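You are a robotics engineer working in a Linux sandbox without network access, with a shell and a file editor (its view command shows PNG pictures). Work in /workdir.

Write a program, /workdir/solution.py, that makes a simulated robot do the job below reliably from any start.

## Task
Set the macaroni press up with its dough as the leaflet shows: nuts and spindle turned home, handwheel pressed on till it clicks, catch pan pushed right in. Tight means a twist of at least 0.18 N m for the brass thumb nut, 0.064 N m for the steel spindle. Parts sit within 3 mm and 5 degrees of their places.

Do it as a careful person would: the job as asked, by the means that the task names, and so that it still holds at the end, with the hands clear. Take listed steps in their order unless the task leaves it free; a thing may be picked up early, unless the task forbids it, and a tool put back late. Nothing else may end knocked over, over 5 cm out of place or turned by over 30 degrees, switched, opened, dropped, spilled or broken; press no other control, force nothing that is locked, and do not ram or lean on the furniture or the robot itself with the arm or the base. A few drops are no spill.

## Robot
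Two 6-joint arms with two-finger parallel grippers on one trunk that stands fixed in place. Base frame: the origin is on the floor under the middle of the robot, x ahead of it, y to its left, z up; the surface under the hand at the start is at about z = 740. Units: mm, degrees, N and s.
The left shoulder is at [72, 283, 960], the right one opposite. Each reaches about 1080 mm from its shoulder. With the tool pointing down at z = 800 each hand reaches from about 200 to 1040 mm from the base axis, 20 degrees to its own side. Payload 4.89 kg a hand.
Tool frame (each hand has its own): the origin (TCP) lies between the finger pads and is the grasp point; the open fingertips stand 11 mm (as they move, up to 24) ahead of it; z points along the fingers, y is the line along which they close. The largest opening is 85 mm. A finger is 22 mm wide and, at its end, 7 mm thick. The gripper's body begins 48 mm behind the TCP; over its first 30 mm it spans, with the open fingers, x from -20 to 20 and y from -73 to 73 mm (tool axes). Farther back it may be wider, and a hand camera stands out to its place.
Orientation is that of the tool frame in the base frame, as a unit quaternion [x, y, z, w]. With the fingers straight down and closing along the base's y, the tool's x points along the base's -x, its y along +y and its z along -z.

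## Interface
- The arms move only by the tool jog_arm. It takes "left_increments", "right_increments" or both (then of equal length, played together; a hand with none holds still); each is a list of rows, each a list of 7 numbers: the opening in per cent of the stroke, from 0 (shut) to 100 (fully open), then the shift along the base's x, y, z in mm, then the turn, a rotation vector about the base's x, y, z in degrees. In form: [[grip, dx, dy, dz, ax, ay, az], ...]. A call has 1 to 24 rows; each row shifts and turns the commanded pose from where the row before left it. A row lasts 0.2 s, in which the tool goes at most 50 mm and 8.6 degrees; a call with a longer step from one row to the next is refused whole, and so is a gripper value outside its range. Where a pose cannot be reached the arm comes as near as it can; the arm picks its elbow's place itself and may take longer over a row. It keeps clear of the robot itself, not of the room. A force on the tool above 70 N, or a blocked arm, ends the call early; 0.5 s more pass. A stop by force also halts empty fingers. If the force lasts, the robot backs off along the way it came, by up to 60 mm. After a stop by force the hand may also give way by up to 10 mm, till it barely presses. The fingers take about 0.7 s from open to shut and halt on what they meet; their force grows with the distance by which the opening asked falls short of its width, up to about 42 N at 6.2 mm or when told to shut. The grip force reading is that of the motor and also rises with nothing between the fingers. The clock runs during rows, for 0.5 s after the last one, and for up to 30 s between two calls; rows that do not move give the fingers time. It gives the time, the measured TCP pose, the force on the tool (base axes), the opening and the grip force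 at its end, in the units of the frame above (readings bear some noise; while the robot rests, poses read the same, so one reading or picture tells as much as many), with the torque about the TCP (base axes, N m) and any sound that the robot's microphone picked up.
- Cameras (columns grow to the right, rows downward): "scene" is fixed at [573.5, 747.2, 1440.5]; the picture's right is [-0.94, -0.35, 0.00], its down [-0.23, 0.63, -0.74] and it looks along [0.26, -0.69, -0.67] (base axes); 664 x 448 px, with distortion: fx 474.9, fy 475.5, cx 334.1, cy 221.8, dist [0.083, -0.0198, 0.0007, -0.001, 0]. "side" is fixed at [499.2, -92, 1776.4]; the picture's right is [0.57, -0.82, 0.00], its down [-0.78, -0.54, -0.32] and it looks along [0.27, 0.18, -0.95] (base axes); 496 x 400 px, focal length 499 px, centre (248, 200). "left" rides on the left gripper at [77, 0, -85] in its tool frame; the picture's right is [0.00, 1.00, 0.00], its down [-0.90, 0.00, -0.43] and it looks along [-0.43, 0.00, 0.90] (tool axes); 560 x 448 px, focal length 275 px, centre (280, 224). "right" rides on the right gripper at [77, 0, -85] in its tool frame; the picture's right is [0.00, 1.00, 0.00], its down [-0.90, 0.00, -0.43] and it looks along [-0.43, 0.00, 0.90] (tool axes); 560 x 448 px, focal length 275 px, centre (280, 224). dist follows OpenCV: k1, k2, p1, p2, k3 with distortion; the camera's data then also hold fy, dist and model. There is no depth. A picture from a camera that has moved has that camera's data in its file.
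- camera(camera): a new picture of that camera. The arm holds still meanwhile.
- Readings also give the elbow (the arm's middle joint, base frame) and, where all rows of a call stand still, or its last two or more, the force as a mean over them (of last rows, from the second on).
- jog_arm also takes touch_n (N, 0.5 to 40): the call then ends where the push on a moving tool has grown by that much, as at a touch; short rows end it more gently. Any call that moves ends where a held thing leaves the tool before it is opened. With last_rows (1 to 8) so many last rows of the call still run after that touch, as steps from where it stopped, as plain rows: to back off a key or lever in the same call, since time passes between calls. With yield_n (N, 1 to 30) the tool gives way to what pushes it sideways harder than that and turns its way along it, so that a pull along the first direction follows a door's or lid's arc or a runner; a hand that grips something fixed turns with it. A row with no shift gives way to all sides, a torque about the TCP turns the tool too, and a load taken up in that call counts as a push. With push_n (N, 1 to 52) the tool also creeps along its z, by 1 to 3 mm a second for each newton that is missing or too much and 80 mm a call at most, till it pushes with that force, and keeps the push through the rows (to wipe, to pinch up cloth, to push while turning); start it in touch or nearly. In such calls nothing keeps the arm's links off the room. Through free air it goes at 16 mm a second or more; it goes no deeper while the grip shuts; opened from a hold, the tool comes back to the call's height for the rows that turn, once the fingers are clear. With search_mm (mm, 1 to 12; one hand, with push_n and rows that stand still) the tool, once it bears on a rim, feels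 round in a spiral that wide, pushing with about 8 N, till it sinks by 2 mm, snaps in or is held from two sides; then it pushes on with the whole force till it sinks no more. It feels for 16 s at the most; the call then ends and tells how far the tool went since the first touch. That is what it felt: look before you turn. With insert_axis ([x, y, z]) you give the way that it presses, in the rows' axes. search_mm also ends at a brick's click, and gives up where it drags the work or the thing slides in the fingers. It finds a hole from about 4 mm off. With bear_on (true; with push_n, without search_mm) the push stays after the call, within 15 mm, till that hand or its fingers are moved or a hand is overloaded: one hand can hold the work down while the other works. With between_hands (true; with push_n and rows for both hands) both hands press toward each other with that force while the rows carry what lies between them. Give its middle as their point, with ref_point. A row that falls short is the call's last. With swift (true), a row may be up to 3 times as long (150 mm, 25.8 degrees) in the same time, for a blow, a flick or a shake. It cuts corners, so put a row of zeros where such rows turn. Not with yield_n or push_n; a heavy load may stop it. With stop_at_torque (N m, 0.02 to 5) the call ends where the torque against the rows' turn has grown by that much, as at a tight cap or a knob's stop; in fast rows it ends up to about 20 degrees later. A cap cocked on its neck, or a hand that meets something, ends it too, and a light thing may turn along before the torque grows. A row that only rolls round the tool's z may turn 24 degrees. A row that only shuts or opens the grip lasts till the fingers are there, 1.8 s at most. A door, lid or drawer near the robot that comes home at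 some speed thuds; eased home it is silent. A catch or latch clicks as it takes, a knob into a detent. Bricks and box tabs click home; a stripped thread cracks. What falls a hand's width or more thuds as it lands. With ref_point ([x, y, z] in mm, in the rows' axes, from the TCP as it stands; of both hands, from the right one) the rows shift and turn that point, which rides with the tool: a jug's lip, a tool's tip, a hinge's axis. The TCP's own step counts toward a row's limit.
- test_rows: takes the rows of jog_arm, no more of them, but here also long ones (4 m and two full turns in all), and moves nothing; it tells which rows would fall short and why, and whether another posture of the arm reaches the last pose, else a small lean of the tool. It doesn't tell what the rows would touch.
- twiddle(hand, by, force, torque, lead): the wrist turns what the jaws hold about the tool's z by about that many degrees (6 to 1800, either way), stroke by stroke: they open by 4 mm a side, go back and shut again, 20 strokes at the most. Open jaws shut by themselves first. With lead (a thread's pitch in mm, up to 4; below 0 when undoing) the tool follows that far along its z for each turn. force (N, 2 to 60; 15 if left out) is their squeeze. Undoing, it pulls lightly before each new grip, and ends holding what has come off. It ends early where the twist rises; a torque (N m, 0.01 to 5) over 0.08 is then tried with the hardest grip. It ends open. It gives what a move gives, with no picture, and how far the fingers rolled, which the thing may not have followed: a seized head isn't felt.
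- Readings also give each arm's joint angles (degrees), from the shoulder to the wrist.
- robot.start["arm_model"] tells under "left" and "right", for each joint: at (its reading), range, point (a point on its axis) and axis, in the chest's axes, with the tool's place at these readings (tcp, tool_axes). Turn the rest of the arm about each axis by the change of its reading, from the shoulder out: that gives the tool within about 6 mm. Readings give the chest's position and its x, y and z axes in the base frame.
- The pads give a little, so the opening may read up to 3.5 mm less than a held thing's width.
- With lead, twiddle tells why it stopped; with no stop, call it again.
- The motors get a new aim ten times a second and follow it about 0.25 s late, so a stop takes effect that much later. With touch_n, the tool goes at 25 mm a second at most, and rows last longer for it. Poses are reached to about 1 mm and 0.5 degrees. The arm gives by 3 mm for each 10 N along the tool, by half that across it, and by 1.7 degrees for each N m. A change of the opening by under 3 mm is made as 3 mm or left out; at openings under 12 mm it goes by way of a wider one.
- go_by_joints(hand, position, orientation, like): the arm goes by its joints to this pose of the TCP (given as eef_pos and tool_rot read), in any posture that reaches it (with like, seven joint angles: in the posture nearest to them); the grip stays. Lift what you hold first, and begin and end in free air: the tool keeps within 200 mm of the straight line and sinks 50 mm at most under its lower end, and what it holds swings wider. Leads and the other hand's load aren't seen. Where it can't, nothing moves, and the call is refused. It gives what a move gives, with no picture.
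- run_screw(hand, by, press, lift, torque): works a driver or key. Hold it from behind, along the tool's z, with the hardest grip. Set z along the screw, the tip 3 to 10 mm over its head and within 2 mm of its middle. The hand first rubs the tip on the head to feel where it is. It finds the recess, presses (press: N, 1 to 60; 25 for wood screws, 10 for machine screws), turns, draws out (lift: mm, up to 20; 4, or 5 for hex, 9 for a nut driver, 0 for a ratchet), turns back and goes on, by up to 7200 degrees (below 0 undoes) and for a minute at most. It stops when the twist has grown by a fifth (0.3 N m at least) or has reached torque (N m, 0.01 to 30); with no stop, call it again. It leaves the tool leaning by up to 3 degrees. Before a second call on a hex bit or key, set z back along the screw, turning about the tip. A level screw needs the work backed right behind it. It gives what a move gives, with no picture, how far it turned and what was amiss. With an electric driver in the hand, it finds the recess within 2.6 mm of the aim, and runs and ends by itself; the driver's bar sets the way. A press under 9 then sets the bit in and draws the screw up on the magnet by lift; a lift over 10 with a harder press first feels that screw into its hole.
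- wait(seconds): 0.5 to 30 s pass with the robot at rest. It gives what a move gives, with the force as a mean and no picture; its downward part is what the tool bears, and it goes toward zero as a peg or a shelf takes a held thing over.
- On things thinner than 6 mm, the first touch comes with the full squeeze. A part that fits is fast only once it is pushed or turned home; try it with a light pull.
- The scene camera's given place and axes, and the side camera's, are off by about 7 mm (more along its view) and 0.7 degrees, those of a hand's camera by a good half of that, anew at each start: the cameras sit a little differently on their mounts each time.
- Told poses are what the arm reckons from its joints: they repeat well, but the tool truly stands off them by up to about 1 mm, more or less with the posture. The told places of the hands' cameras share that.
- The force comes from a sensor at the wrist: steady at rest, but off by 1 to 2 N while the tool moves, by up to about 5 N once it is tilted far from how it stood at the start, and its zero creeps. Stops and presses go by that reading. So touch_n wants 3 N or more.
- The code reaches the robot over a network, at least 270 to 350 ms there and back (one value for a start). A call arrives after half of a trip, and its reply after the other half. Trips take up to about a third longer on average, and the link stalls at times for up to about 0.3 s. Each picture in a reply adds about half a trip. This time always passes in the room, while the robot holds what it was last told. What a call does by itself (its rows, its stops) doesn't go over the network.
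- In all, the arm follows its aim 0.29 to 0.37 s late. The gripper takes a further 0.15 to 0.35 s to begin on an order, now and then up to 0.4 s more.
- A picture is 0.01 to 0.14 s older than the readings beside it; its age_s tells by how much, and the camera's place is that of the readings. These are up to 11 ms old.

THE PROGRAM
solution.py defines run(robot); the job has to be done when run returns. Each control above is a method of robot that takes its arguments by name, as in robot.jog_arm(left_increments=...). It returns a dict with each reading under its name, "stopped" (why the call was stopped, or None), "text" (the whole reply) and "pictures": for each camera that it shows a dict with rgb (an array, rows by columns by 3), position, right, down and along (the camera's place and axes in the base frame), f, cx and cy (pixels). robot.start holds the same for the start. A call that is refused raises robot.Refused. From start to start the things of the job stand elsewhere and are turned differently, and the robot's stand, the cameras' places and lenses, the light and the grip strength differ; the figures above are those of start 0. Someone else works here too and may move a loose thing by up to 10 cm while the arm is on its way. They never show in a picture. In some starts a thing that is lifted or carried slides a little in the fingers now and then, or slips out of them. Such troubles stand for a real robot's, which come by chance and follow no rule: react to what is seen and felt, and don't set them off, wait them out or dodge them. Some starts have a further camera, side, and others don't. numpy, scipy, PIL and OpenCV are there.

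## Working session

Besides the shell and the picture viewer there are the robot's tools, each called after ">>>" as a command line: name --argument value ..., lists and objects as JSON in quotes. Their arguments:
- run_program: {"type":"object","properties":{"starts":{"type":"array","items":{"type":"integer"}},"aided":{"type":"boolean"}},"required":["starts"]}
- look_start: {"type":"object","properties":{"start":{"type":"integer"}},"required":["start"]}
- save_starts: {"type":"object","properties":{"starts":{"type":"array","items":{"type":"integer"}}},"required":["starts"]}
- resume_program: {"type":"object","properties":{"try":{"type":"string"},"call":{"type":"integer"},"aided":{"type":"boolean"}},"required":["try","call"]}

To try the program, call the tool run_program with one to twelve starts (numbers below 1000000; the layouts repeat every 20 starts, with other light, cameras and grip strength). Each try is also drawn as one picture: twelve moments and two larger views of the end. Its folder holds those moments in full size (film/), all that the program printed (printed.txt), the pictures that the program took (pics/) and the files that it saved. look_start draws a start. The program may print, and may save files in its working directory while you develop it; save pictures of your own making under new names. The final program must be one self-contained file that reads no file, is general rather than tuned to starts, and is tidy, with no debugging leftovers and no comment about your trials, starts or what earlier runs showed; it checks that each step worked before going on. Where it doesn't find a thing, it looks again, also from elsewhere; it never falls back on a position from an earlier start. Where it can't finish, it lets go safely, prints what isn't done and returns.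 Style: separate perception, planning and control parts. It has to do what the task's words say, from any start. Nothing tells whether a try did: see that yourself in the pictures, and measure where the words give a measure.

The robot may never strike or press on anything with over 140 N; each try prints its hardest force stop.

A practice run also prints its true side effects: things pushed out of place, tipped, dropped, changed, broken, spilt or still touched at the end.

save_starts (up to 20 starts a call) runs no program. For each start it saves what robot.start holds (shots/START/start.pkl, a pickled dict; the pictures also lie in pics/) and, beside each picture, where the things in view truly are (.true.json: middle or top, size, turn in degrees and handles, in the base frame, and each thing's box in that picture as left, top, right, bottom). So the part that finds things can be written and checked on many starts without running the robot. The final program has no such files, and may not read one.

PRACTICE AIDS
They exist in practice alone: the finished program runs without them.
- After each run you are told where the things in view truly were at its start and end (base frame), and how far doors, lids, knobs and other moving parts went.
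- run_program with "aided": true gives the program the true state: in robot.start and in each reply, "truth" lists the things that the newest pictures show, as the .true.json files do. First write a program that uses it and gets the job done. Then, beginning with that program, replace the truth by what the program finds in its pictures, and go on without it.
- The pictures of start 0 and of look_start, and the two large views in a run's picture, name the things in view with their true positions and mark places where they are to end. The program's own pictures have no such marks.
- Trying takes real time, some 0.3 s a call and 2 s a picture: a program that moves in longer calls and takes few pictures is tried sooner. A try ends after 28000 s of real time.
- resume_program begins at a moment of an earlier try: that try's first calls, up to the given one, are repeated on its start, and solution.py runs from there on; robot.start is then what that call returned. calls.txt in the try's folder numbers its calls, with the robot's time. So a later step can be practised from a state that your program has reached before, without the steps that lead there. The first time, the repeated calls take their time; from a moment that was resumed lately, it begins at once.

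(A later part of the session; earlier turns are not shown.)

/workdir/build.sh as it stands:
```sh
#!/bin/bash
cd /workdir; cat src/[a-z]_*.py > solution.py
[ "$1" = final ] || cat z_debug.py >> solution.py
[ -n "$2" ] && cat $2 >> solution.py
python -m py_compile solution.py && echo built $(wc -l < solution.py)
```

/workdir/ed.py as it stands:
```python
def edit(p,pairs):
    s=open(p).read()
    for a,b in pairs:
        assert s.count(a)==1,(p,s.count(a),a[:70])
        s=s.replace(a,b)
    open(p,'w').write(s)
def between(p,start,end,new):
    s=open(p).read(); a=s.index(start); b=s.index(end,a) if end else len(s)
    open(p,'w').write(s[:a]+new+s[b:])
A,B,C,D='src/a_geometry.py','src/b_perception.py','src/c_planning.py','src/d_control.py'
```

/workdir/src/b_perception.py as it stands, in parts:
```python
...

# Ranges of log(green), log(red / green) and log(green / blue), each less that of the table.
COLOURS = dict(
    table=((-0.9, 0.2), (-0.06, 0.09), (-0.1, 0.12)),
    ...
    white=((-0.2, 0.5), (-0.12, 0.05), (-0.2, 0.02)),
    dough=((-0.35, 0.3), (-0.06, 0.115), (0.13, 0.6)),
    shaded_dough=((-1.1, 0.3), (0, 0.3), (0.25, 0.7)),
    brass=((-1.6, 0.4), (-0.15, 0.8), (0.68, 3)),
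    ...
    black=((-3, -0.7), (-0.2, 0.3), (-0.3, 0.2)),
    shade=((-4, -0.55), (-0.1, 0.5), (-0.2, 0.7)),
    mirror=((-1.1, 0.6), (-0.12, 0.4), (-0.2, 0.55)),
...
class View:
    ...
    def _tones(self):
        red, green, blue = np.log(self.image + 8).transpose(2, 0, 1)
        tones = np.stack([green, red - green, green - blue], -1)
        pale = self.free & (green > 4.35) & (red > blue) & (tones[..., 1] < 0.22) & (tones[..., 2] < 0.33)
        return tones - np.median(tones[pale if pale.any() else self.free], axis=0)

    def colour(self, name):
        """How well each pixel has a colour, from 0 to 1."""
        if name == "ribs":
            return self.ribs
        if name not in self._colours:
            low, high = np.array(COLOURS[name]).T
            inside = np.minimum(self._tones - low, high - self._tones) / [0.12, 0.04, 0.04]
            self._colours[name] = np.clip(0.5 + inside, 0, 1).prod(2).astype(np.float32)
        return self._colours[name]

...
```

```bash
cd /workdir && sed -n 1,370p src/d_control.py
```

```text
# ======================================================================================
# Control
# ======================================================================================

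PINCH = 43.8  # the opening at which the fingers hold the dough with some 2 N, well under what dents it
SEATED = 4.5  # a part that a picture shows no higher than this over its seat has gone in
CENTRED = 2.0  # dough that a picture shows no farther than this from the axis is left as it is
ATTEMPTS = 14


class Setback(Exception):
    """A step went wrong; another attempt may put it right."""


def steps_through(poses):
    return [np.r_[b.p - a.p, turn_between(a.R, b.R)] for a, b in pairwise(poses)]


def eased_steps(start, end, pace, roll=0.0):
    """Rows of a straight move that begins and ends at half its pace (mm a row)."""
    angle = abs(roll) + np.linalg.norm(turn_between(start.R, end.R @ turn(-UP * roll)))
    length = max(np.linalg.norm(end.p - start.p) / pace, angle / 8.3)
    if length < 0.003:
        return []
    count = int(np.ceil(length))
    shares = np.r_[0, (np.arange(count) + 0.5) / count, 1] if length > 0.3 else [0, 1]
    return steps_through([between(start, end, roll, share) for share in shares])


def pause(rows):
    return [np.zeros(6)] * rows


class Arm:
    """The moves and readings of one arm."""

    def __init__(self, robot, side, scene):
        self.robot, self.side, self.scene = robot, side, scene
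        self.outward = 1 if side == "left" else -1
        self.chain, self.camera = Chain(robot.start, side), Camera()
        self.opening, self.grasp, self.sounds = OPEN, None, ""
        self.offset = told_tool_pose(robot.start["pictures"][side]).p - robot.start[side + "_eef_pos"]
        self._take(robot.start)

    def _take(self, reply):
        self.reply = reply
        self.pose = Pose(self.read("eef_pos") + self.offset, Rotation.from_quat(self.read("tool_rot")).as_matrix())
        self.sounds += str(reply.get("heard") or "")

    def read(self, name):
        return np.array(self.reply[f"{self.side}_{name}"], float)

    @property
    def roll(self):
        return self.chain.sense * self.read("joint angles")[6]

    def look(self):
        picture = self.robot.camera(camera=self.side)["pictures"][self.side]
        return View(picture, self.camera, self.read("gripper_width"))

    def jog(self, steps, **options):
        """Runs rows of shift and turn; tells why they were stopped, if they were."""
        for first in range(0, len(steps), 24):
            rows = [[100 * self.opening / OPEN, *map(float, step)] for step in steps[first:first + 24]]
            self._take(self.robot.jog_arm(**{self.side + "_increments": rows}, **options))
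            if self.reply["stopped"]:
                return self.reply["stopped"]
        return None

    def move(self, steps):
        stopped = self.jog(steps)
        if stopped:
            raise Setback(stopped)

    def set_fingers(self, opening):
        self.opening = float(np.clip(opening, 0, OPEN))
        self.move(pause(1))

    def glide(self, pose, pace=20):
        self.move(eased_steps(self.pose, pose, pace) + pause(2))

    def travel(self, pose):
        """Goes up, across and down to a pose."""
        posture = self.chain.posture(pose)
        if posture is None:
            raise Setback("a pose is out of reach")
        roll = posture[0] - self.roll
        hand = self.grasp.load if self.grasp else hand_spheres(max(self.opening, self.read("gripper_width")))
        rise, fall = plan_route(self.scene, self.chain, self.pose, pose, roll, hand)
        pace = 30 if self.grasp else 45
        self.move(eased_steps(self.pose, rise, pace) + eased_steps(rise, fall, pace, roll)
                  + eased_steps(fall, pose, 22) + pause(2))

    def creep(self, pose, pace=2.0, touch=5.0):
        """Goes toward a pose until something is touched; gives the way that is left."""
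        start = self.pose
        angle = np.linalg.norm(turn_between(start.R, pose.R))
        count = int(max(np.linalg.norm(pose.p - start.p) / pace, angle / 2)) + 1
        if not self.jog(steps_through([between(start, pose, 0, i / count) for i in range(count + 1)]), touch_n=touch):
            self.jog(pause(2))
        return (pose.p - self.pose.p) @ unit(pose.p - start.p)

    def grip_force(self):
        """The middle one of three readings at rest."""
        forces = []
        for _ in range(3):
            self.jog(pause(1))
            forces.append(self.read("finger_force"))
        return np.median(forces)

    def loaded(self):
        """Whether anything is between the fingers, be they shut or only drawn up to the dough."""
        if self.opening:
            return self.read("finger_force") > 1 or self.grip_force() > 0.35
        return self.read("gripper_width") > 5

    def holds(self, grip):
        return self.loaded() and (self.opening > 0 or abs(self.read("gripper_width") - grip.width) < 4.5)

    def park(self):
        self.opening = OPEN
        self.travel(Pose([430, self.outward * 420, 1040], pointing_down()))


class Screwing:
    """Turns a held nut or spindle home, stroke by stroke."""

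    FIRST, LAST, UTMOST = -165.0, 135.0, 166.0  # the wrist's roll: a stroke's ends, and its limit in tightening

    def __init__(self, arm, seat):
        self.arm, self.thread, self.grip = arm, seat.thread, arm.grasp.grip
        self.home = arm.scene.stand(seat.pose.p)
        self.height = (arm.pose @ arm.grasp.hold.inverse()).p[2] - self.home[2]
        self.zero = 0.0

    @property
    def twist(self):
        return self.arm.read("moment")[2] - self.zero

    def _rows(self, angle, size, pitch):
        count = int(np.ceil(abs(angle) / size))
        return [np.r_[-UP * pitch * angle / count / 360, self.arm.pose.axis * angle / count]] * count if count else []

    def _turn(self, rows, **options):
        before = self.arm.roll
        stopped = self.arm.jog(rows, **options)
        self.height -= (self.arm.roll - before) / 360 * self.thread.pitch
        if not self.arm.holds(self.grip):
            raise Setback("it left the fingers while it was turned")
        return stopped

    def catch(self):
        """The first stroke, about the thread's own axis and under a light push; the part has to sink with it."""
        arm, start, height = self.arm, self.arm.pose, self.height
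        axis = (start @ arm.grasp.hold.inverse()).p
        angles = np.arange(0, self.LAST - arm.roll, 8)
        poses = [Pose(axis, turn(-UP * angle)) @ start.shifted(-axis) for angle in angles]
        self._turn(steps_through(poses) + pause(1), push_n=5, stop_at_torque=2 * self.thread.torque)
        if start.p[2] - arm.pose.p[2] < 0.7 * (height - self.height) - 0.8:
            raise Setback("the thread does not catch")

    def regrip(self):
        """Rolls back with open fingers and only then lines up, since until it moves the arm stays as it was pulled."""
        arm, grip = self.arm, self.grip
        back = (arm.roll - self.FIRST + 4) // grip.spins.step * grip.spins.step
        arm.set_fingers(grip.width + 14)
        arm.move(self._rows(-back, 23, 0) + pause(2))
        arm.glide(Pose(self.home + UP * (max(self.height, 0) + grip.level), pointing_down(arm.pose.yaw + 180)), 10)
        self.zero = arm.read("moment")[2]
        arm.set_fingers(0)

    def stroke(self):
        """Turns on, briskly while home is still far; tells whether the twist has risen."""
        pitch, angle = self.thread.pitch, self.LAST - self.arm.roll
        brisk = np.clip((self.height - 1.2) / pitch * 360, 0, angle)
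        rows = self._rows(brisk, 20, pitch) + self._rows(angle - brisk, 6, pitch)
        return self._turn(rows, stop_at_torque=self.thread.snug)

    def tighten(self):
        """Turns on in small steps until the twist that stays at rest is high enough."""
        for _ in range(24):
            if self.arm.roll > self.UTMOST:
                break
            self._turn(self._rows(self.thread.step, self.thread.step, self.thread.pitch) + pause(2))
            if self.twist >= self.thread.torque:
                return True
        return False

    def drive(self):
        for _ in range(int(max(self.height, 0) / self.thread.pitch * 1.2) + 6):
            self.regrip()
            if self.stroke() and self.tighten():
                if abs(self.height) > 3.5:
                    raise Setback("it is tight, but not at the end of its thread")
                return
        raise Setback("it does not get tight")


class Job:
    def __init__(self, robot):
        self.robot, self.scene = robot, Scene()
        self.left, self.right = self.arms = [Arm(robot, side, self.scene) for side in ("left", "right")]
        self.busy = self.left  # the arm that is over the table
        self.fitters = {}  # for each seat whose part has been taken, the arm that puts it in

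    def use(self, arm):
        if self.busy is not arm:
            self.busy.park()
        self.busy = arm
        return arm

    def view_from(self, arm, position, yaw=0.0, lean=0.0):
        if not arm.grasp:
            arm.opening = OPEN
        hand = arm.grasp.load if arm.grasp else hand_spheres(OPEN + 10)
        arm.travel(plan_look(self.scene, arm.chain, position, yaw, lean, hand))
        view = arm.look()
        if self.scene.leaflet:
            view.overlook(self.scene.leaflet(PRINT))
        return view

    # ---- finding things

    def stand_in(self, view):
        found = search([view], STAND, lattice(np.arange(400, 950, 6), np.arange(-350, 350, 6), [TABLE]))
        return found[0].pose if found and found[0].score > 0.4 else None

    def find_stand(self, arm):
        for x, y in ((700, 0), (600, 120), (780, -120), (520, -120), (800, 150)):
            self.scene.stand = self.stand_in(self.view_from(arm, [x, y * arm.outward, 1045])) or self.scene.stand
            if self.scene.stand:
                return
        raise Setback("the stand is not to be seen")

    def calibrate(self, arm):
        views = []
        for yaw, lean, ahead, z in ((-60, 0, 30, 1000), (0, -12, 70, 1030), (60, 0, 30, 1000)):
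            position = self.scene.stand.p * [1, 1, 0] + turn(UP * yaw * arm.outward) @ [ahead, 0, z]
            views.append(self.view_from(arm, position, yaw * arm.outward, lean))
        arm.camera.mount = NOMINAL_MOUNT
        self.scene.stand, support = calibrate(arm.camera, views, self.stand_in(views[1]) or self.scene.stand)
        if support < 0.5:
            self.scene.stand = None
            raise Setback("the stand does not look as it should")

    def follow_stand(self, views, *covers):
        """Brings the stand's pose up to date; the covers are placed shapes that may hide it besides its parts."""
        pose, support = track_stand(views, self.scene.stand, [*self.scene.press()[1:], *covers])
        if support < 0.46:
            self.scene.stand = self.stand_in(views[-1]) or self.scene.stand
            raise Setback("the stand is not where it was")
        self.scene.stand = pose

    def survey(self, arm, parts, wide=False):
        """Looks over an arm's side of the table for parts."""
        scene = self.scene
        x, y = scene.stand.p[:2]
        spots = [(-50, 330, 1045), (110, 300, 1045), (30, 170, 1045)]
        spots += [(150, 90, 1000), (-110, 60, 1000), (-130, 280, 960), (60, 430, 960)] * wide
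        views = [self.view_from(arm, [min(x + ahead, 850), y + aside * arm.outward, z]) for ahead, aside, z in spots]
        scene.views = [view for view in scene.views if view.camera is not arm.camera] + views
        if not scene.leaflet:
            found = search(views, LEAFLET, lattice(np.arange(x + 90, 1100, 5), np.arange(-300, 400, 5), [TABLE]))
            scene.leaflet = found[0].pose if found and found[0].score > SEEN else None
        cells = scene.cells(np.arange(330, FARTHEST, 3), y + arm.outward * np.arange(-60 * wide, 560 + 80 * wide, 3))
        for part in parts:
            earlier = [seen for seen in scene.loose if seen.part is part and (seen.middle[1] - y) * arm.outward > 0]
            missing = sum(seat.part is part for seat in self.undone())
            found = search(views, part, cells, [*part.rests, *part.fallen * wide], 30, earlier)
            found = sorted(map(scene.doubted, filter(scene.admits, found)), key=lambda seen: -seen.score)[:missing]
            if len(found) == missing:
                scene.forget(*(seen for seen in earlier if seen.score < SURE or found[-1].score > SURE))
            for seen in found:
                if all(other.part is part or seen.score > other.score for other in scene.loose if other.near(seen)):
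                    scene.note(seen)

    def known(self, part):
        return best_of(seen for seen in self.scene.loose if seen.part is part)

    def fitter(self, seat):
        """The arm that puts a part in: that of the part's side, unless only the other reaches the seat."""
        seen = self.known(seat.part)
        arms = sorted(self.arms, key=lambda arm: arm.outward * (self.scene.stand.p[1] - seen.middle[1]))
        hover = self.scene.stand(seat.pose.p) + UP * (seat.rest + seat.hover + seat.part.grip.level + 6)
        return next((arm for arm in arms if arm.chain.reaches(hover)), arms[0])

    def fetcher(self, seen, fitter):
        """The fitter if it reaches a part well, else the arm whose shoulder is nearer."""
        if fitter.chain.reaches(np.r_[seen.middle[:2], 900]):
            return fitter
        return min(self.arms, key=lambda arm: np.linalg.norm(arm.chain.points[0] - seen.middle))

    def locate(self, part):
        """A sighting of a part; where there is none, each side of the table is looked over again."""
        for arm in sorted(self.arms, key=lambda arm: arm is not self.busy):
            if not self.known(part) or self.known(part).score < SEEN:
                self.survey(self.use(arm), [part], wide=True)
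        if not self.known(part):
            raise Setback("it is not to be seen")
        return self.known(part)

    def views_round(self, arm, aim, yaw, back=0):
        """Two views of a place, with the tool turned to either side and drawn back toward its camera."""
        return [self.view_from(arm, aim - turn(UP * yaw)[:, 0] * back, yaw)
                for yaw in sorted((-yaw, yaw), key=lambda yaw: abs(yaw + arm.roll))]

    def look_closely(self, arm, seen):
        """Two views from near by, four where there is doubt, and the sighting that they bear out."""
        scene, part = self.scene, seen.part
        for _ in range(3):
            aim = np.r_[seen.pose([0, -20 * (part is PAN), part.height / 2])[:2], 865 + max(part.height, 55) / 2]
            views = self.views_round(arm, aim, 40)
            scene.forget(seen)
            areas = [scene.cells_round(aim, reach) for reach in (70 if part in (PAN, SPINDLE) else 40, 150)]
            found = recognise(views, part, areas, scene.admits, seen)
            if not found or (found.near(seen, 30) and (found.score < SURE or found.pose.tilt > 2)):
                scene.note(found or seen)
                views += self.views_round(arm, aim, 130, 40)
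                scene.forget(found or seen)
                found = recognise(views, part, areas, scene.admits, found or seen)
            if found:
                scene.note(found)
                if found.near(seen, 30):
                    return views, found
            scene.mirages.append(seen)
            if not found:
                break
            seen = found
        raise Setback("it is not where it was")

    def find_holder(self, arm):
        """Looks, past the held spindle, for the block in which it stands."""
        scene = self.scene
        middle = (scene.holder or arm.pose).p
        for reach, aside in ((50, 55), (250, -80)):
            views = self.views_round(arm, [middle[0], middle[1] + aside, 900 + reach / 3], 40)
            found = recognise(views, HOLDER, [scene.cells_round(middle, reach)], scene.admits)
            if found and found.pose.tilt < 15:
                scene.holder = found.pose
                return
        raise Setback("its holder is not to be seen")

    # ---- taking and putting down

    def fetch(self, seat):
        """Gets a part into the hand that is to put it in, by way of the table if need be; gives that arm."""
        for _ in range(7):
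            seen = self.locate(seat.part)
            fitter = self.fitter(seat)
            arm = self.use(self.fetcher(seen, fitter))
            if self.take(arm, seen) and arm is fitter:
                self.fitters[seat], arm.sounds = arm, ""
                return arm
            self.put_down(arm, fitter)
        raise Setback("it cannot be stood upright")

    def take(self, arm, seen):
        """Picks a part up; tells whether it is held fit for putting in."""
        scene, part = self.scene, seen.part
        views, seen = self.look_closely(arm, seen)
        cost, grasp = plan_pan_grasp(scene, arm.chain, seen) if part is PAN and seen.pose.tilt < 45 else (np.inf, None)
        by_handle = cost < 12 and scene.visit_cost(arm.chain, grasp.tool, grasp.hand, seen) < 2
        if not by_handle:
            cost, grasp = plan_grasp(scene, arm.chain, seen)
        if cost > 12:
            raise Setback("there is no room to take it")
        scene.misses.append(grasp.tool)
        arm.opening = grasp.opening
```

```bash
cd /workdir && sed -n 371,710p src/d_control.py; cat t93.py t94.py
```

```text
        arm.travel(grasp.tool.shifted(-grasp.tool.axis * STANDOFF))
        views.append(arm.look())
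        if fit(views[-1:], part.shape, seen.pose, six(1.5, 2), (4, 3, 2, 1.5))[1] < 0.35:
            raise Setback("it was moved")
        closer = refine(views, part, seen.pose, six([1, 1, 0.3], 0.1), (3, 2, 1.5))
        grasp.tool = grasp.tool.shifted(closer.middle - seen.middle)
        if arm.creep(grasp.tool.shifted(grasp.tool.axis * grasp.grip.feel), 4) > 3.5 + grasp.grip.feel:
            raise Setback("the fingers met something")
        grasp.hold = grasp.hold @ Pose(grasp.tool.inverse()(arm.pose.p) * [1, 0, 1])
        self.grip(arm, grasp)
        scene.forget(seen)
        scene.misses.clear()
        if seen.in_holder:
            scene.holder = Pose(seen.pose.p)
        out = scene.way_out(seen)
        if out.any():
            arm.creep(arm.pose.shifted(UP * 8), 3)
            if arm.creep(arm.pose.shifted(out), 3) > 4:
                raise Setback("it is caught under the deck")
        arm.glide(arm.pose.shifted(UP * (45 if part is SPINDLE else 25)), 10)
        if not arm.holds(grasp.grip):
            raise Setback("it slipped out")
        return by_handle if part is PAN else grasp.grip is part.grip and not grasp.lean and seen.pose.tilt < 8

    def grip(self, arm, grasp):
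        if grasp.part is DOUGH:
            self.pinch(arm)
        else:
            arm.set_fingers(0)
        if not arm.holds(grasp.grip):
            raise Setback("the fingers missed it")
        arm.grasp = grasp

    def pinch(self, arm):
        """Draws the fingers up to the dough. Where it gives way too easily, it is later taken across that line."""
        arm.opening = PINCH - 1.5 * self.scene.dented(arm.pose)
        arm.jog(pause(1))
        if 0.35 < arm.grip_force() < 1.3:
            self.scene.dents.append(arm.pose.R[:, 1])
            raise Setback("it gives way in the fingers")

    def check_hold(self, arm, view):
        grasp = arm.grasp
        expected = grasp.hold.inverse()
        squeeze = (arm.read("gripper_width") + 2.2) / 48 if grasp.part is DOUGH else 1
        pose, support = held_pose(view, grasp.part, expected, expected(grasp.grip.middle), squeeze)
        if not arm.holds(grasp.grip):
            raise Setback("it slipped out")
        if support > 0.4:
            grasp.hold = pose.inverse()

    def check_hold_and_stand(self, arm):
        view = arm.look()
        self.check_hold(arm, view)
        self.follow_stand([view], (arm.grasp.part.shape, view.tool @ arm.grasp.hold.inverse()))

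    def let_go(self, arm, width, rise=45):
        arm.grasp = None
        arm.set_fingers(width + 14)
        arm.glide(arm.pose.shifted(-arm.pose.axis * rise), 12)

    def put_down(self, arm, next_arm):
        """Sets the held part down on a free spot, as nearly upright as it can."""
        grasp, part = arm.grasp, arm.grasp.part
        in_holder = part is SPINDLE and not grasp.lays
        if in_holder:
            self.find_holder(arm)
        cost, spot = plan_put_down(self.scene, arm.chain, grasp, next_arm.chain)
        if cost > 12:
            raise Setback("there is no room to put it down")
        above = spot.shifted(UP * (46 if in_holder else 30))
        arm.travel(above @ grasp.hold)
        self.check_hold(arm, arm.look())
        start, goal = above.shifted(-UP * 6) @ grasp.hold, spot.shifted(-UP * (1 if part is DOUGH else 3)) @ grasp.hold
        for by in plan_probes(goal):
            arm.glide(start.shifted(by), 10)
            if arm.creep(goal.shifted(by), 1.5 if in_holder else 2, 3) < 22 or not in_holder:
                break
        else:
            raise Setback("it does not go into its holder")
        self.scene.note(Sighting(part, spot, GUESSED))
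        if part is DOUGH:
            self.scene.dents.clear()
        self.let_go(arm, grasp.grip.width + 6 if spot.tilt < 1 or grasp.lays else OPEN)

    def free_hand(self, in_place):
        """Puts down what is still held (in place, or if it is stuck: on what is under it), opens and rises."""
        arm = self.busy
        arm.jog(pause(2))
        if arm.grasp and arm.loaded():
            if not in_place and arm.creep(arm.pose.shifted(UP * min(40, HIGHEST - arm.pose.p[2])), 3) < 10:
                self.put_down(arm, arm)
                return
            arm.creep(Pose([*arm.pose.p[:2], TABLE], arm.pose.R), 4, 3)
        if arm.grasp:
            self.scene.note(Sighting(arm.grasp.part, Pose([*arm.pose.p[:2], BOARD]), GUESSED))
        arm.grasp = None
        if arm.pose.p[2] < HIGHEST - 30:
            arm.set_fingers(max(arm.opening, arm.read("gripper_width") + 12))
            arm.creep(arm.pose.shifted(-arm.pose.axis * 30), 3, 6)

    # ---- putting the press together

    def bring(self, arm, seat):
        """Carries the held part to just over its seat and lines it up; gives where it is to be lowered to."""
        scene, grasp = self.scene, arm.grasp
        place = plan_seating(scene, arm.chain, grasp, seat)[1]
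        if place is None:
            raise Setback("its place is out of reach")
        for height in sorted({max(seat.hover, OVER_POSTS - place.p[2]), seat.hover}, reverse=True):
            over = arm.chain.within_reach(scene.stand @ place.shifted(UP * height) @ grasp.hold)
            if np.linalg.norm((arm.pose.p - over.p)[:2]) < 60 and np.linalg.norm(turn_between(arm.pose.R, over.R)) < 20:
                arm.glide(over, 15)
            else:
                arm.travel(over)
            self.check_hold_and_stand(arm)
        arm.glide(scene.stand @ place.shifted(UP * (seat.hover - 2)) @ grasp.hold, 10)
        return scene.stand @ place @ grasp.hold

    def lower(self, arm, seat, tool):
        """Lowers the held part until it bears, feeling round if it stands on a rim; tells whether it went in."""
        if seat.part is DOUGH:
            arm.creep(tool, touch=3)
        else:
            arm.creep(tool.shifted(-UP * (3 if seat.thread else 1)))
            if arm.pose.p[2] - tool.p[2] > seat.leeway:
                arm.jog(pause(3), push_n=10, search_mm=4, insert_axis=[0, 0, -1])
        if not arm.holds(arm.grasp.grip):
            raise Setback("it slipped out")
        return arm.pose.p[2] - tool.p[2] < seat.leeway

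    def take_in_place(self, arm, seat, height):
        """Takes hold of a part that stands in line over its seat; gives where it is to be lowered to."""
        scene = self.scene
        grasp = next(grasps(Sighting(seat.part, scene.stand @ seat.pose, GUESSED), seat.part.grip, [0]))[1]
        place = plan_seating(scene, arm.chain, grasp, seat)[1]
        if place is None:
            raise Setback("its place is out of reach")
        tool = scene.stand @ place @ grasp.hold
        arm.opening = grasp.opening
        arm.travel(tool.shifted(UP * (height - seat.rest + 25)))
        if arm.creep(tool.shifted(UP * (height - seat.rest))) > 3.5:
            raise Setback("the fingers met something")
        self.grip(arm, grasp)
        return tool

    def fasten(self, arm, seat, caught):
        """Screws or presses the lowered part home, if it is one that needs it, and lets go of it."""
        width = arm.grasp.grip.width
        if seat.thread:
            screwing = Screwing(arm, seat)
            if not caught:
                screwing.catch()
            arm.grasp = None
            screwing.drive()
        if seat.part is HANDWHEEL:
            for force in (18, 27, 36, 45):
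                if "snap" not in arm.sounds:
                    arm.jog(pause(6), push_n=force)
            arm.jog(pause(6), push_n=2, yield_n=3)
            if "snap" not in arm.sounds:
                raise Setback("it does not click")
        self.let_go(arm, width, 25)

    def view_of(self, seat, yaw=None, ahead=0):
        """A picture from just over a seat, or from ahead of it; without a yaw, the tool stays turned as it is."""
        arm, home = self.use(self.fitters[seat]), self.scene.stand @ seat.pose
        yaw = wrap(arm.pose.yaw + 180) if yaw is None else yaw
        view = self.view_from(arm, home.p + turn(UP * yaw) @ [ahead, 0, seat.part.height + 45], yaw)
        self.follow_stand([view], (seat.part.shape, home))
        return view

    def height_over(self, seat):
        """Looks, from up to three sides, how high a part stands over its seat; infinite if it is not there."""
        height = np.inf
        for yaw in (None, -35, 35):
            if height > SEATED:
                view = self.view_of(seat, yaw)
                height = min(height, height_over_seat(view, seat, self.scene.stand, self.scene.press()))
        return height

    def put_in(self, seat):
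        """Puts a part in, going on from where an earlier attempt has left it."""
        height = self.height_over(seat) if seat in self.fitters else np.inf
        if height == np.inf:
            arm = self.fetch(seat)
            if not any(self.lower(arm, seat, self.bring(arm, seat)) for _ in range(3)):
                raise Setback("it does not go in")
            self.fasten(arm, seat, caught=False)
        elif height > SEATED or seat.fast:
            arm = self.fitters[seat]
            tool = self.take_in_place(arm, seat, height)
            if height > seat.rest + seat.leeway and not self.lower(arm, seat, tool):
                raise Setback("it does not go in")
            self.fasten(arm, seat, caught=height < seat.rest - 2)
        if seat.fast:
            self.view_of(seat)  # the stand may have slid under the hand
        elif self.height_over(seat) > SEATED:
            self.scene.note(Sighting(seat.part, self.scene.stand @ seat.pose, GUESSED))
            raise Setback("it does not sit in its place")
        self.scene.settle(seat)

    def centre_dough(self):
        """Brings dough that has settled against the barrel's wall nearer to the axis, by the play of barrel and die."""
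        arm = self.fitters[DOUGH_SEAT]
        for _ in range(3):
            view = self.view_of(DOUGH_SEAT, ahead=60)  # the camera looks straight down the bore
            offset = dough_offset(view, self.scene.stand @ DOUGH_SEAT.pose)
            if np.linalg.norm(offset) < CENTRED:
                break
            self.take_in_place(arm, BARREL_SEAT, 0)
            arm.grasp = None
            arm.creep(arm.pose.shifted(-3 * unit(offset)), 0.5, 12)
            self.let_go(arm, BARREL.grip.width, 25)

    def pan_pose(self):
        """Looks where the pan lies between the rails, in the stand's frame; None if it does not."""
        scene, arm = self.scene, self.use(self.fitters[PAN_HOME])
        inward = scene.stand.R[:, 1]
        yaw = np.degrees(np.arctan2(inward[1], inward[0]))
        views = [self.view_from(arm, scene.stand.p - inward * 60 + UP * 260, wrap(yaw + side)) for side in (-30, 30)]
        self.follow_stand(views)
        pose = pan_between_rails(views, scene.stand, scene.press())
        if pose:
            scene.loose = [seen for seen in scene.loose if seen.part is not PAN]
        return pose

    def lay_pan(self):
        """Leads the pan's nose under the deck and sets it between the rails, unless it is there; gives its pose."""
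        laid = self.pan_pose() if PAN_HOME in self.fitters else None
        if laid:
            return laid
        scene, arm = self.scene, self.fetch(PAN_HOME)
        grasp = arm.grasp
        entry = plan_pan_entry(scene, arm.chain, grasp)[1]
        if entry is None:
            raise Setback("its place is out of reach")
        arm.travel(arm.chain.within_reach(scene.stand @ entry.shifted(UP * (PAN_HOVER + 40)) @ grasp.hold))
        self.check_hold_and_stand(arm)
        stations = entry.shifted(UP * PAN_HOVER), entry, PAN_LAID.shifted(UP * PAN_LIFT)
        way = [scene.stand @ pose @ grasp.hold for pose in stations]
        arm.glide(way[0], 10)
        for last, pose in pairwise(way):
            if arm.creep(pose, 3, 4) > 4:
                arm.creep(last, 3)
                raise Setback("it meets the press")
        for aside in (0, 2, -2, 0):  # where it bears early, it is on a rail
            over, down = (scene.stand @ PAN_LAID.shifted([aside, 0, z]) @ grasp.hold for z in (PAN_LIFT, -2))
            arm.creep(over)
            if arm.creep(down, 1.5, 4) < 5.3:
                break
        arm.grasp = None
        arm.set_fingers(grasp.opening)
        arm.glide(arm.pose.shifted(UP * 40), 10)
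        laid = self.pan_pose()
        if not laid:
            scene.note(Sighting(PAN, scene.stand @ PAN_LAID, GUESSED))
            raise Setback("it does not lie between the rails")
        return laid

    def push_pan(self):
        scene = self.scene
        way = 10 - self.lay_pan().p[1]
        plans = [(*plan_pan_push(scene, arm.chain, way), arm) for arm in self.arms]
        cost, home, arm = min(plans, key=lambda plan: plan[0] + 0.1 * (plan[2] is not self.busy))
        if cost > 12:
            raise Setback("there is no room to push it")
        inward = scene.stand.R[:, 1]
        self.fitters[PAN_HOME] = self.use(arm)
        arm.set_fingers(0)
        arm.travel(home.shifted(UP * 35 - inward * way))
        if arm.creep(home.shifted(-inward * way), 3) > 3:
            raise Setback("the fingers met something")
        left = arm.creep(home.shifted(inward * 10), 2, 6)
        if left > 12.5:
            left = arm.creep(home.shifted(inward * 10), 1, 12)
        arm.glide(arm.pose.shifted(-inward * 15), 8)
        arm.glide(arm.pose.shifted(UP * 50), 12)
        pose = self.pan_pose()
        if not (-2.3 < pose.p[1] < 3.5 if pose else 1.5 < left < 12.5):  # seen to be in, or hidden and felt at its stop
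            raise Setback("it is not right in")
        scene.settle(PAN_HOME)

    # ---- the whole job

    def get_to_know(self, arm, parts):
        self.use(arm)
        if not self.scene.stand:
            self.find_stand(arm)
        self.calibrate(arm)
        self.survey(arm, parts)

    def tried(self, name, step, *arguments):
        """Tells whether a step went through; prints the trouble if it did not."""
        try:
            step(*arguments)
        except (Setback, self.robot.Refused) as trouble:
            print(f"{name}: {trouble}")
            return False
        return True

    def attempt(self, name, step, *arguments):
        """Repeats a step until it goes through, each time with an empty hand and now and then a fresh look round."""
        for count in range(1, ATTEMPTS + 1):
            if self.tried(name, step, *arguments):
                print(f"{name}: done")
                return
            if not any(self.tried(name, self.free_hand, in_place) for in_place in (False, False, True)):
                break
            if count % 2 == 0 and self.scene.stand:
                self.tried(name, self.survey, self.busy, list(dict.fromkeys(seat.part for seat in self.undone())))
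        raise Setback(f"{name}: given up")

    def undone(self):
        return [seat for seat in [*SEATS, PAN_HOME] if seat not in self.scene.seated]

    def assemble(self):
        self.attempt("right side", self.get_to_know, self.right, [BRIDGE, NUT, SPINDLE, HANDWHEEL])
        self.attempt("left side", self.get_to_know, self.left, [DIE, BARREL, DOUGH, PLUNGER, PAN])
        self.attempt("pan found", self.locate, PAN)
        pan_turn = plan_pan_turn(self.scene, self.fitter(PAN_HOME).chain, self.known(PAN))
        for count, seat in enumerate(SEATS):
            if count == pan_turn:
                self.attempt("pan laid ready", self.lay_pan)
            self.attempt(seat.part.name, self.put_in, seat)
            if seat is DOUGH_SEAT:
                self.attempt("dough centred", self.centre_dough)
        self.attempt("pan", self.push_pan)


def run(robot):
    job = Job(robot)
    if not job.tried("press", job.assemble):
        print("Not in place:", ", ".join(seat.part.name for seat in job.undone()))
    job.tried("hands clear", job.busy.park)
from rp import *
ims=[]
def drawn(v,part,pose,half=75,k=2.4):
    pts,pix,nor=expected_edges(v,part.shape,pose); off,cl=nearest_edges(v,pix,nor,1.5)
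    q=v.project(pose([0,0,part.height/2])); im=cv2.resize(cv2.getRectSubPix(v.rgb,(2*half,2*half),tuple(map(float,q))),None,fx=k,fy=k,interpolation=cv2.INTER_CUBIC)
    raw=im.copy()
    for p,o,c in zip(pix,off,cl):
        g=c*np.exp(-o*o/2); xy=((p-q+half)*k).astype(int); cv2.circle(im,tuple(map(int,xy)),1,(int(255*(1-g)),int(255*g),0),-1)
    return raw,im
for run,idx,pose in (('038_start318',(31,32,43,44,45,46),Pose([632,334.4,749])),('038_start316',(56,57,58,59),Pose([504.6,311,749])),('038_start311',(64,65,66,67),Pose([597,394.2,764],turn(UP*-85)@turn([0,90,0])))):
    P=pics(run); vs=[view(P[i]) for i in idx]
    pose=fit(vs,DOUGH.shape,pose,six(3,2))[0]
    for i,v in zip(idx,vs):
        sup=fit([v],DOUGH.shape,pose,six(.01,.01),(1.5,))[1]
        pts=pose(DOUGH.patches[0][1]); t=v.sample(v.project(pts)[None],v._tones)[0]
        print(run,i,'support %.2f colour %.2f'%(sup,colour_match([v],DOUGH,pose.p[None],pose.R)[0]),'tones',np.median(t,0).round(2),t.min(0).round(2),t.max(0).round(2))
    for v in (vs[-4],vs[-1]): ims+=drawn(v,DOUGH,pose)
save('a',sheet(ims,4))
from rp import *
import sys, itertools
D=pickle.load(open('close.pkl','rb')); out=[]
PART={p.name:p for p in (DIE,BARREL,DOUGH,PLUNGER,BRIDGE,NUT,SPINDLE,HANDWHEEL,PAN)}
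runs=sorted({d['run'] for d in D if d['run'][:3] in ('030','032','033','037','038')})[int(sys.argv[1])::2]
for run in runs:
    P=pics(run); done=set()
    for d in D:
        if d['run']!=run or d['part'] not in ('dough','barrel','spindle','die') or len(d['idx'])!=2 or d['mid'] is None: continue
        key=(d['part'],tuple((d['mid']/15).round()),d['tilt']//45)
        if key in done: continue
        done.add(key)
        part=PART[d['part']]; vs=[view(P[i]) for i in d['idx']]; sc=Scene(); sc.stand=Pose(*P[d['idx'][0]]['stand'])
        s=recognise(vs,part,[sc.cells_round(d['mid'],70 if part is SPINDLE else 15)],lambda s:np.linalg.norm(s.middle-d['mid'])<8)
        if not s: print('miss',run,d); continue
        sup=fit(vs,part.shape,s.pose,six(.01,.01),(1.5,))[1]; col=colour_match(vs,part,s.pose.p[None],s.pose.R)[0]
        out.append(dict(d,pose=(s.pose.p,s.pose.R),sup=sup,col=col))
pickle.dump(out,open(f'true{sys.argv[1]}.pkl','wb'))
```

```bash
cd /workdir && cat dev.py | head -40; python - <<'E'
from ed import *
edit(B,[
('''# Ranges of log(green), log(red / green) and log(green / blue), each less that of the table.
''','''# Ranges of log(green), log(red / green) and log(green / blue), each less that of the table, and for the dough
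# of how far it is redder than yellow, which tells it from wood in any shadow.
'''),
('''    dough=((-0.35, 0.3), (-0.06, 0.115), (0.13, 0.6)),
''','''    dough=((-0.7, 0.4), (-0.12, 0.3), (0.15, 0.7), (-0.25, -0.066)),
'''),
('''shade=((-4, -0.55)''','''shade=((-4, -0.45)'''),
('''        tones = np.stack([green, red - green, green - blue], -1)
''','''        tones = np.stack([green, red - green, green - blue, red - green - (green - blue) / 2], -1)
'''),
('''            inside = np.minimum(self._tones - low, high - self._tones) / [0.12, 0.04, 0.04]
''','''            tones, softness = self._tones[..., :len(low)], [0.12, 0.04, 0.04, 0.02][:len(low)]
            inside = np.minimum(tones - low, high - tones) / softness
'''),
])
E
./build.sh debug; OMP_NUM_THREADS=1 python t93.py; cat t95.py t96.py t97.py
```

```text
import glob
for f in sorted(glob.glob('/workdir/src/[a-z]_*.py')): exec(compile(open(f).read(),f,'exec'))
from ds import *
np.set_printoptions(precision=2,suppress=True,linewidth=170)
def tru(d,n,key='start'):
    return [t for t in d[key]['truth'] if t['name'].endswith(n)]
def stand_true(d):
    t=tru(d,'stand')[0]; R=turn(UP*t['yaw']); return Pose(np.r_[t['centre'][:2],TABLE]+20*R[:,1],R)
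def draw(view,items,k=3,crop=None,pad=15,size=None):
    im=up(view.rgb,k).copy(); allp=[]
    for shape,pose in items:
        P,px,n=expected_edges(view,shape,pose); allp.append(px)
        for q in px: cv2.circle(im,tuple(((q+0.5)*k*4-2).astype(int)),3,(0,255,255),-1,cv2.LINE_AA,2)
    if size:
        a=np.vstack(allp); c=(a.min(0)+a.max(0))/2*k if len(a) else np.array([280,224])*k
        return cv2.getRectSubPix(im,(size,size),tuple(map(float,c)))
    return im
CAL=pickle.load(open('/workdir/cal.pkl','rb'))
def camera_of(s,side):
    c=Camera(); c.mount=Pose(*CAL[s,side][:2]); return c
def stand_of(s,side): return Pose(*CAL[s,side][2:])
SIDE=dict(die='left',barrel='left',dough='left',plunger='left',pan='left',bridge='right',nut0='right',nut1='right',spindle='right',handwheel='right')
def true_of(d,n,key='start'):
    t=tru(d,n.rstrip('01'),key); return t[int(n[-1])] if n.startswith('nut') else t[0]
built 2089
038_start318 31 support 0.61 colour 1.00 tones [-0.18  0.1   0.41 -0.1 ] [-0.29  0.06  0.31 -0.11] [ 0.01  0.17  0.53 -0.09]
038_start318 32 support 0.64 colour 0.98 tones [-0.16  0.09  0.37 -0.09] [-0.31  0.05  0.28 -0.1 ] [-0.03  0.13  0.45 -0.07]
038_start318 43 support 0.54 colour 1.00 tones [-0.18  0.1   0.4  -0.09] [-0.3   0.07  0.33 -0.1 ] [-0.05  0.17  0.55 -0.08]
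038_start318 44 support 0.51 colour 1.00 tones [-0.17  0.09  0.37 -0.09] [-0.33  0.05  0.28 -0.1 ] [-0.    0.13  0.45 -0.08]
038_start318 45 support 0.56 colour 0.93 tones [-0.04  0.09  0.43 -0.11] [-0.55  0.04  0.31 -0.13] [ 0.16  0.22  0.57 -0.06]
038_start318 46 support 0.52 colour 0.78 tones [-0.32  0.17  0.51 -0.09] [-0.73  0.06  0.31 -0.11] [-0.    0.31  0.7  -0.05]
038_start316 56 support 0.59 colour 1.00 tones [-0.24  0.14  0.48 -0.1 ] [-0.41  0.11  0.43 -0.12] [-0.12  0.23  0.65 -0.09]
038_start316 57 support 0.51 colour 1.00 tones [-0.18  0.12  0.44 -0.11] [-0.34  0.09  0.4  -0.12] [-0.07  0.16  0.54 -0.1 ]
038_start316 58 support 0.66 colour 1.00 tones [ 0.04  0.08  0.41 -0.11] [-0.48  0.03  0.26 -0.12] [ 0.19  0.23  0.64 -0.08]
038_start316 59 support 0.62 colour 0.70 tones [-0.15  0.13  0.46 -0.1 ] [-0.74  0.04  0.31 -0.12] [ 0.12  0.37  0.79 -0.02]
038_start311 64 support 0.56 colour 1.00 tones [-0.11  0.08  0.36 -0.09] [-0.32  0.04  0.25 -0.1 ] [ 0.04  0.15  0.51 -0.09]
038_start311 65 support 0.64 colour 1.00 tones [ 0.02  0.01  0.32 -0.15] [-0.23 -0.08  0.24 -0.2 ] [ 0.11  0.15  0.47 -0.08]
038_start311 66 support 0.67 colour 1.00 tones [-0.11  0.13  0.47 -0.11] [-0.41 -0.03  0.26 -0.16] [ 0.13  0.2   0.61 -0.1 ]
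038_start311 67 support 0.60 colour 1.00 tones [-0.09  0.11  0.45 -0.1 ] [-0.47  0.03  0.24 -0.12] [ 0.11  0.21  0.59 -0.08]
from rp import *
T=sum((pickle.load(open(f'/workdir/true{i}.pkl','rb')) for i in (0,1)),[])
T+=[dict(run='038_start318',part='dough',idx=[43,44,45,46],pose=(np.array([632,334.4,749]),np.eye(3))),dict(run='038_start316',part='dough',idx=[56,57,58,59],pose=(np.array([504.6,311,749]),np.eye(3)))]
out=dict(dough=[],wood=[],barrel=[],die=[]); cur=None
rng=np.random.default_rng(0)
for x in sorted(T,key=lambda x:x['run']):
    if x['part']=='spindle': continue
    if cur!=x['run']: cur=x['run']; P=pics(cur)
    part=dict(dough=DOUGH,barrel=BARREL,die=DIE)[x['part']]; pose=Pose(*x['pose'])
    for i in x['idx']:
        v=view(P[i]); px=v.project(pose(part.patches[0][1])); t=v.sample(px[None],v._tones)[0]
        out[x['part']].append((x['run'],i,pose.tilt,t))
        if x['part']=='barrel':
            pts=np.c_[pose.p[:2]+rng.uniform(-110,110,(200,2)),np.full(200,749)]; px=v.project(pts); t=v.sample(px[None],v._tones)[0]
            k=v.shows(px)&(t[:,2]>0.17)&(t[:,2]<0.9)&(t[:,0]>-1.0); out['wood'].append((x['run'],i,0,t[k]))
pickle.dump(out,open('tones.pkl','wb'))
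import pickle,numpy as np,cv2
from ds import save
O=pickle.load(open('tones.pkl','rb'))
def plot(sets,a,b,ra,rb,n=480):
    im=np.full((n,n,3),255,np.uint8)
    for g in np.arange(-3,3,0.1):
        x=int((g-ra[0])/(ra[1]-ra[0])*n); y=int(n-(g-rb[0])/(rb[1]-rb[0])*n); c=(120,120,120) if abs(g*2-round(g*2))<1e-6 else (225,225,225)
        cv2.line(im,(x,0),(x,n),c); cv2.line(im,(0,y),(n,y),c)
    for t,c in sets:
        for p in t: cv2.circle(im,(int((p[a]-ra[0])/(ra[1]-ra[0])*n),int(n-(p[b]-rb[0])/(rb[1]-rb[0])*n)),1,c,-1)
    return im
cat=lambda n:np.vstack([x[3] for x in O[n]])
W,Dg=cat('wood')[::2],cat('dough')
S=[(W,(200,80,0)),(Dg,(0,80,255))]
R=[(-1.2,.5),(-.15,.45),(0,1)]
save('a',np.hstack([plot(S,2,1,R[2],R[1]),plot(S,0,1,R[0],R[1]),plot(S,0,2,R[0],R[2])]))
for n in ('barrel','die','dough'): print(n,np.percentile(cat(n),[1,5,25,50,75,95,99],axis=0).round(2).T)
import pickle,numpy as np
O=pickle.load(open('tones.pkl','rb'))
for k in (0.4,0.45,0.5,0.55,0.6):
    h=lambda t:t[:,1]-k*t[:,2]
    d=np.array([np.percentile(h(x[3]),80) for x in O['dough']]); w=np.array([np.percentile(h(x[3]),5) for x in O['wood'] if len(x[3])>10]); lo=np.array([np.percentile(h(x[3]),20) for x in O['dough']])
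    print(k,'dough p80',np.percentile(d,[50,95,100]).round(3),'p20',np.percentile(lo,[0,5]).round(3),'wood p5',np.percentile(w,[0,5,50]).round(3))
g=np.array([np.percentile(x[3][:,0],70) for x in O['barrel']]); print('barrel green p70',np.sort(g)[-12:].round(2))
for x in O['die']:
    t=x[3]; ok=((t[:,2]>0.68)&(t[:,0]<0.4)&(t[:,1]>-0.15)).mean()
    if ok<0.6: print('die',x[:2],round(x[2]),ok.round(2),np.median(t,0).round(2))
```

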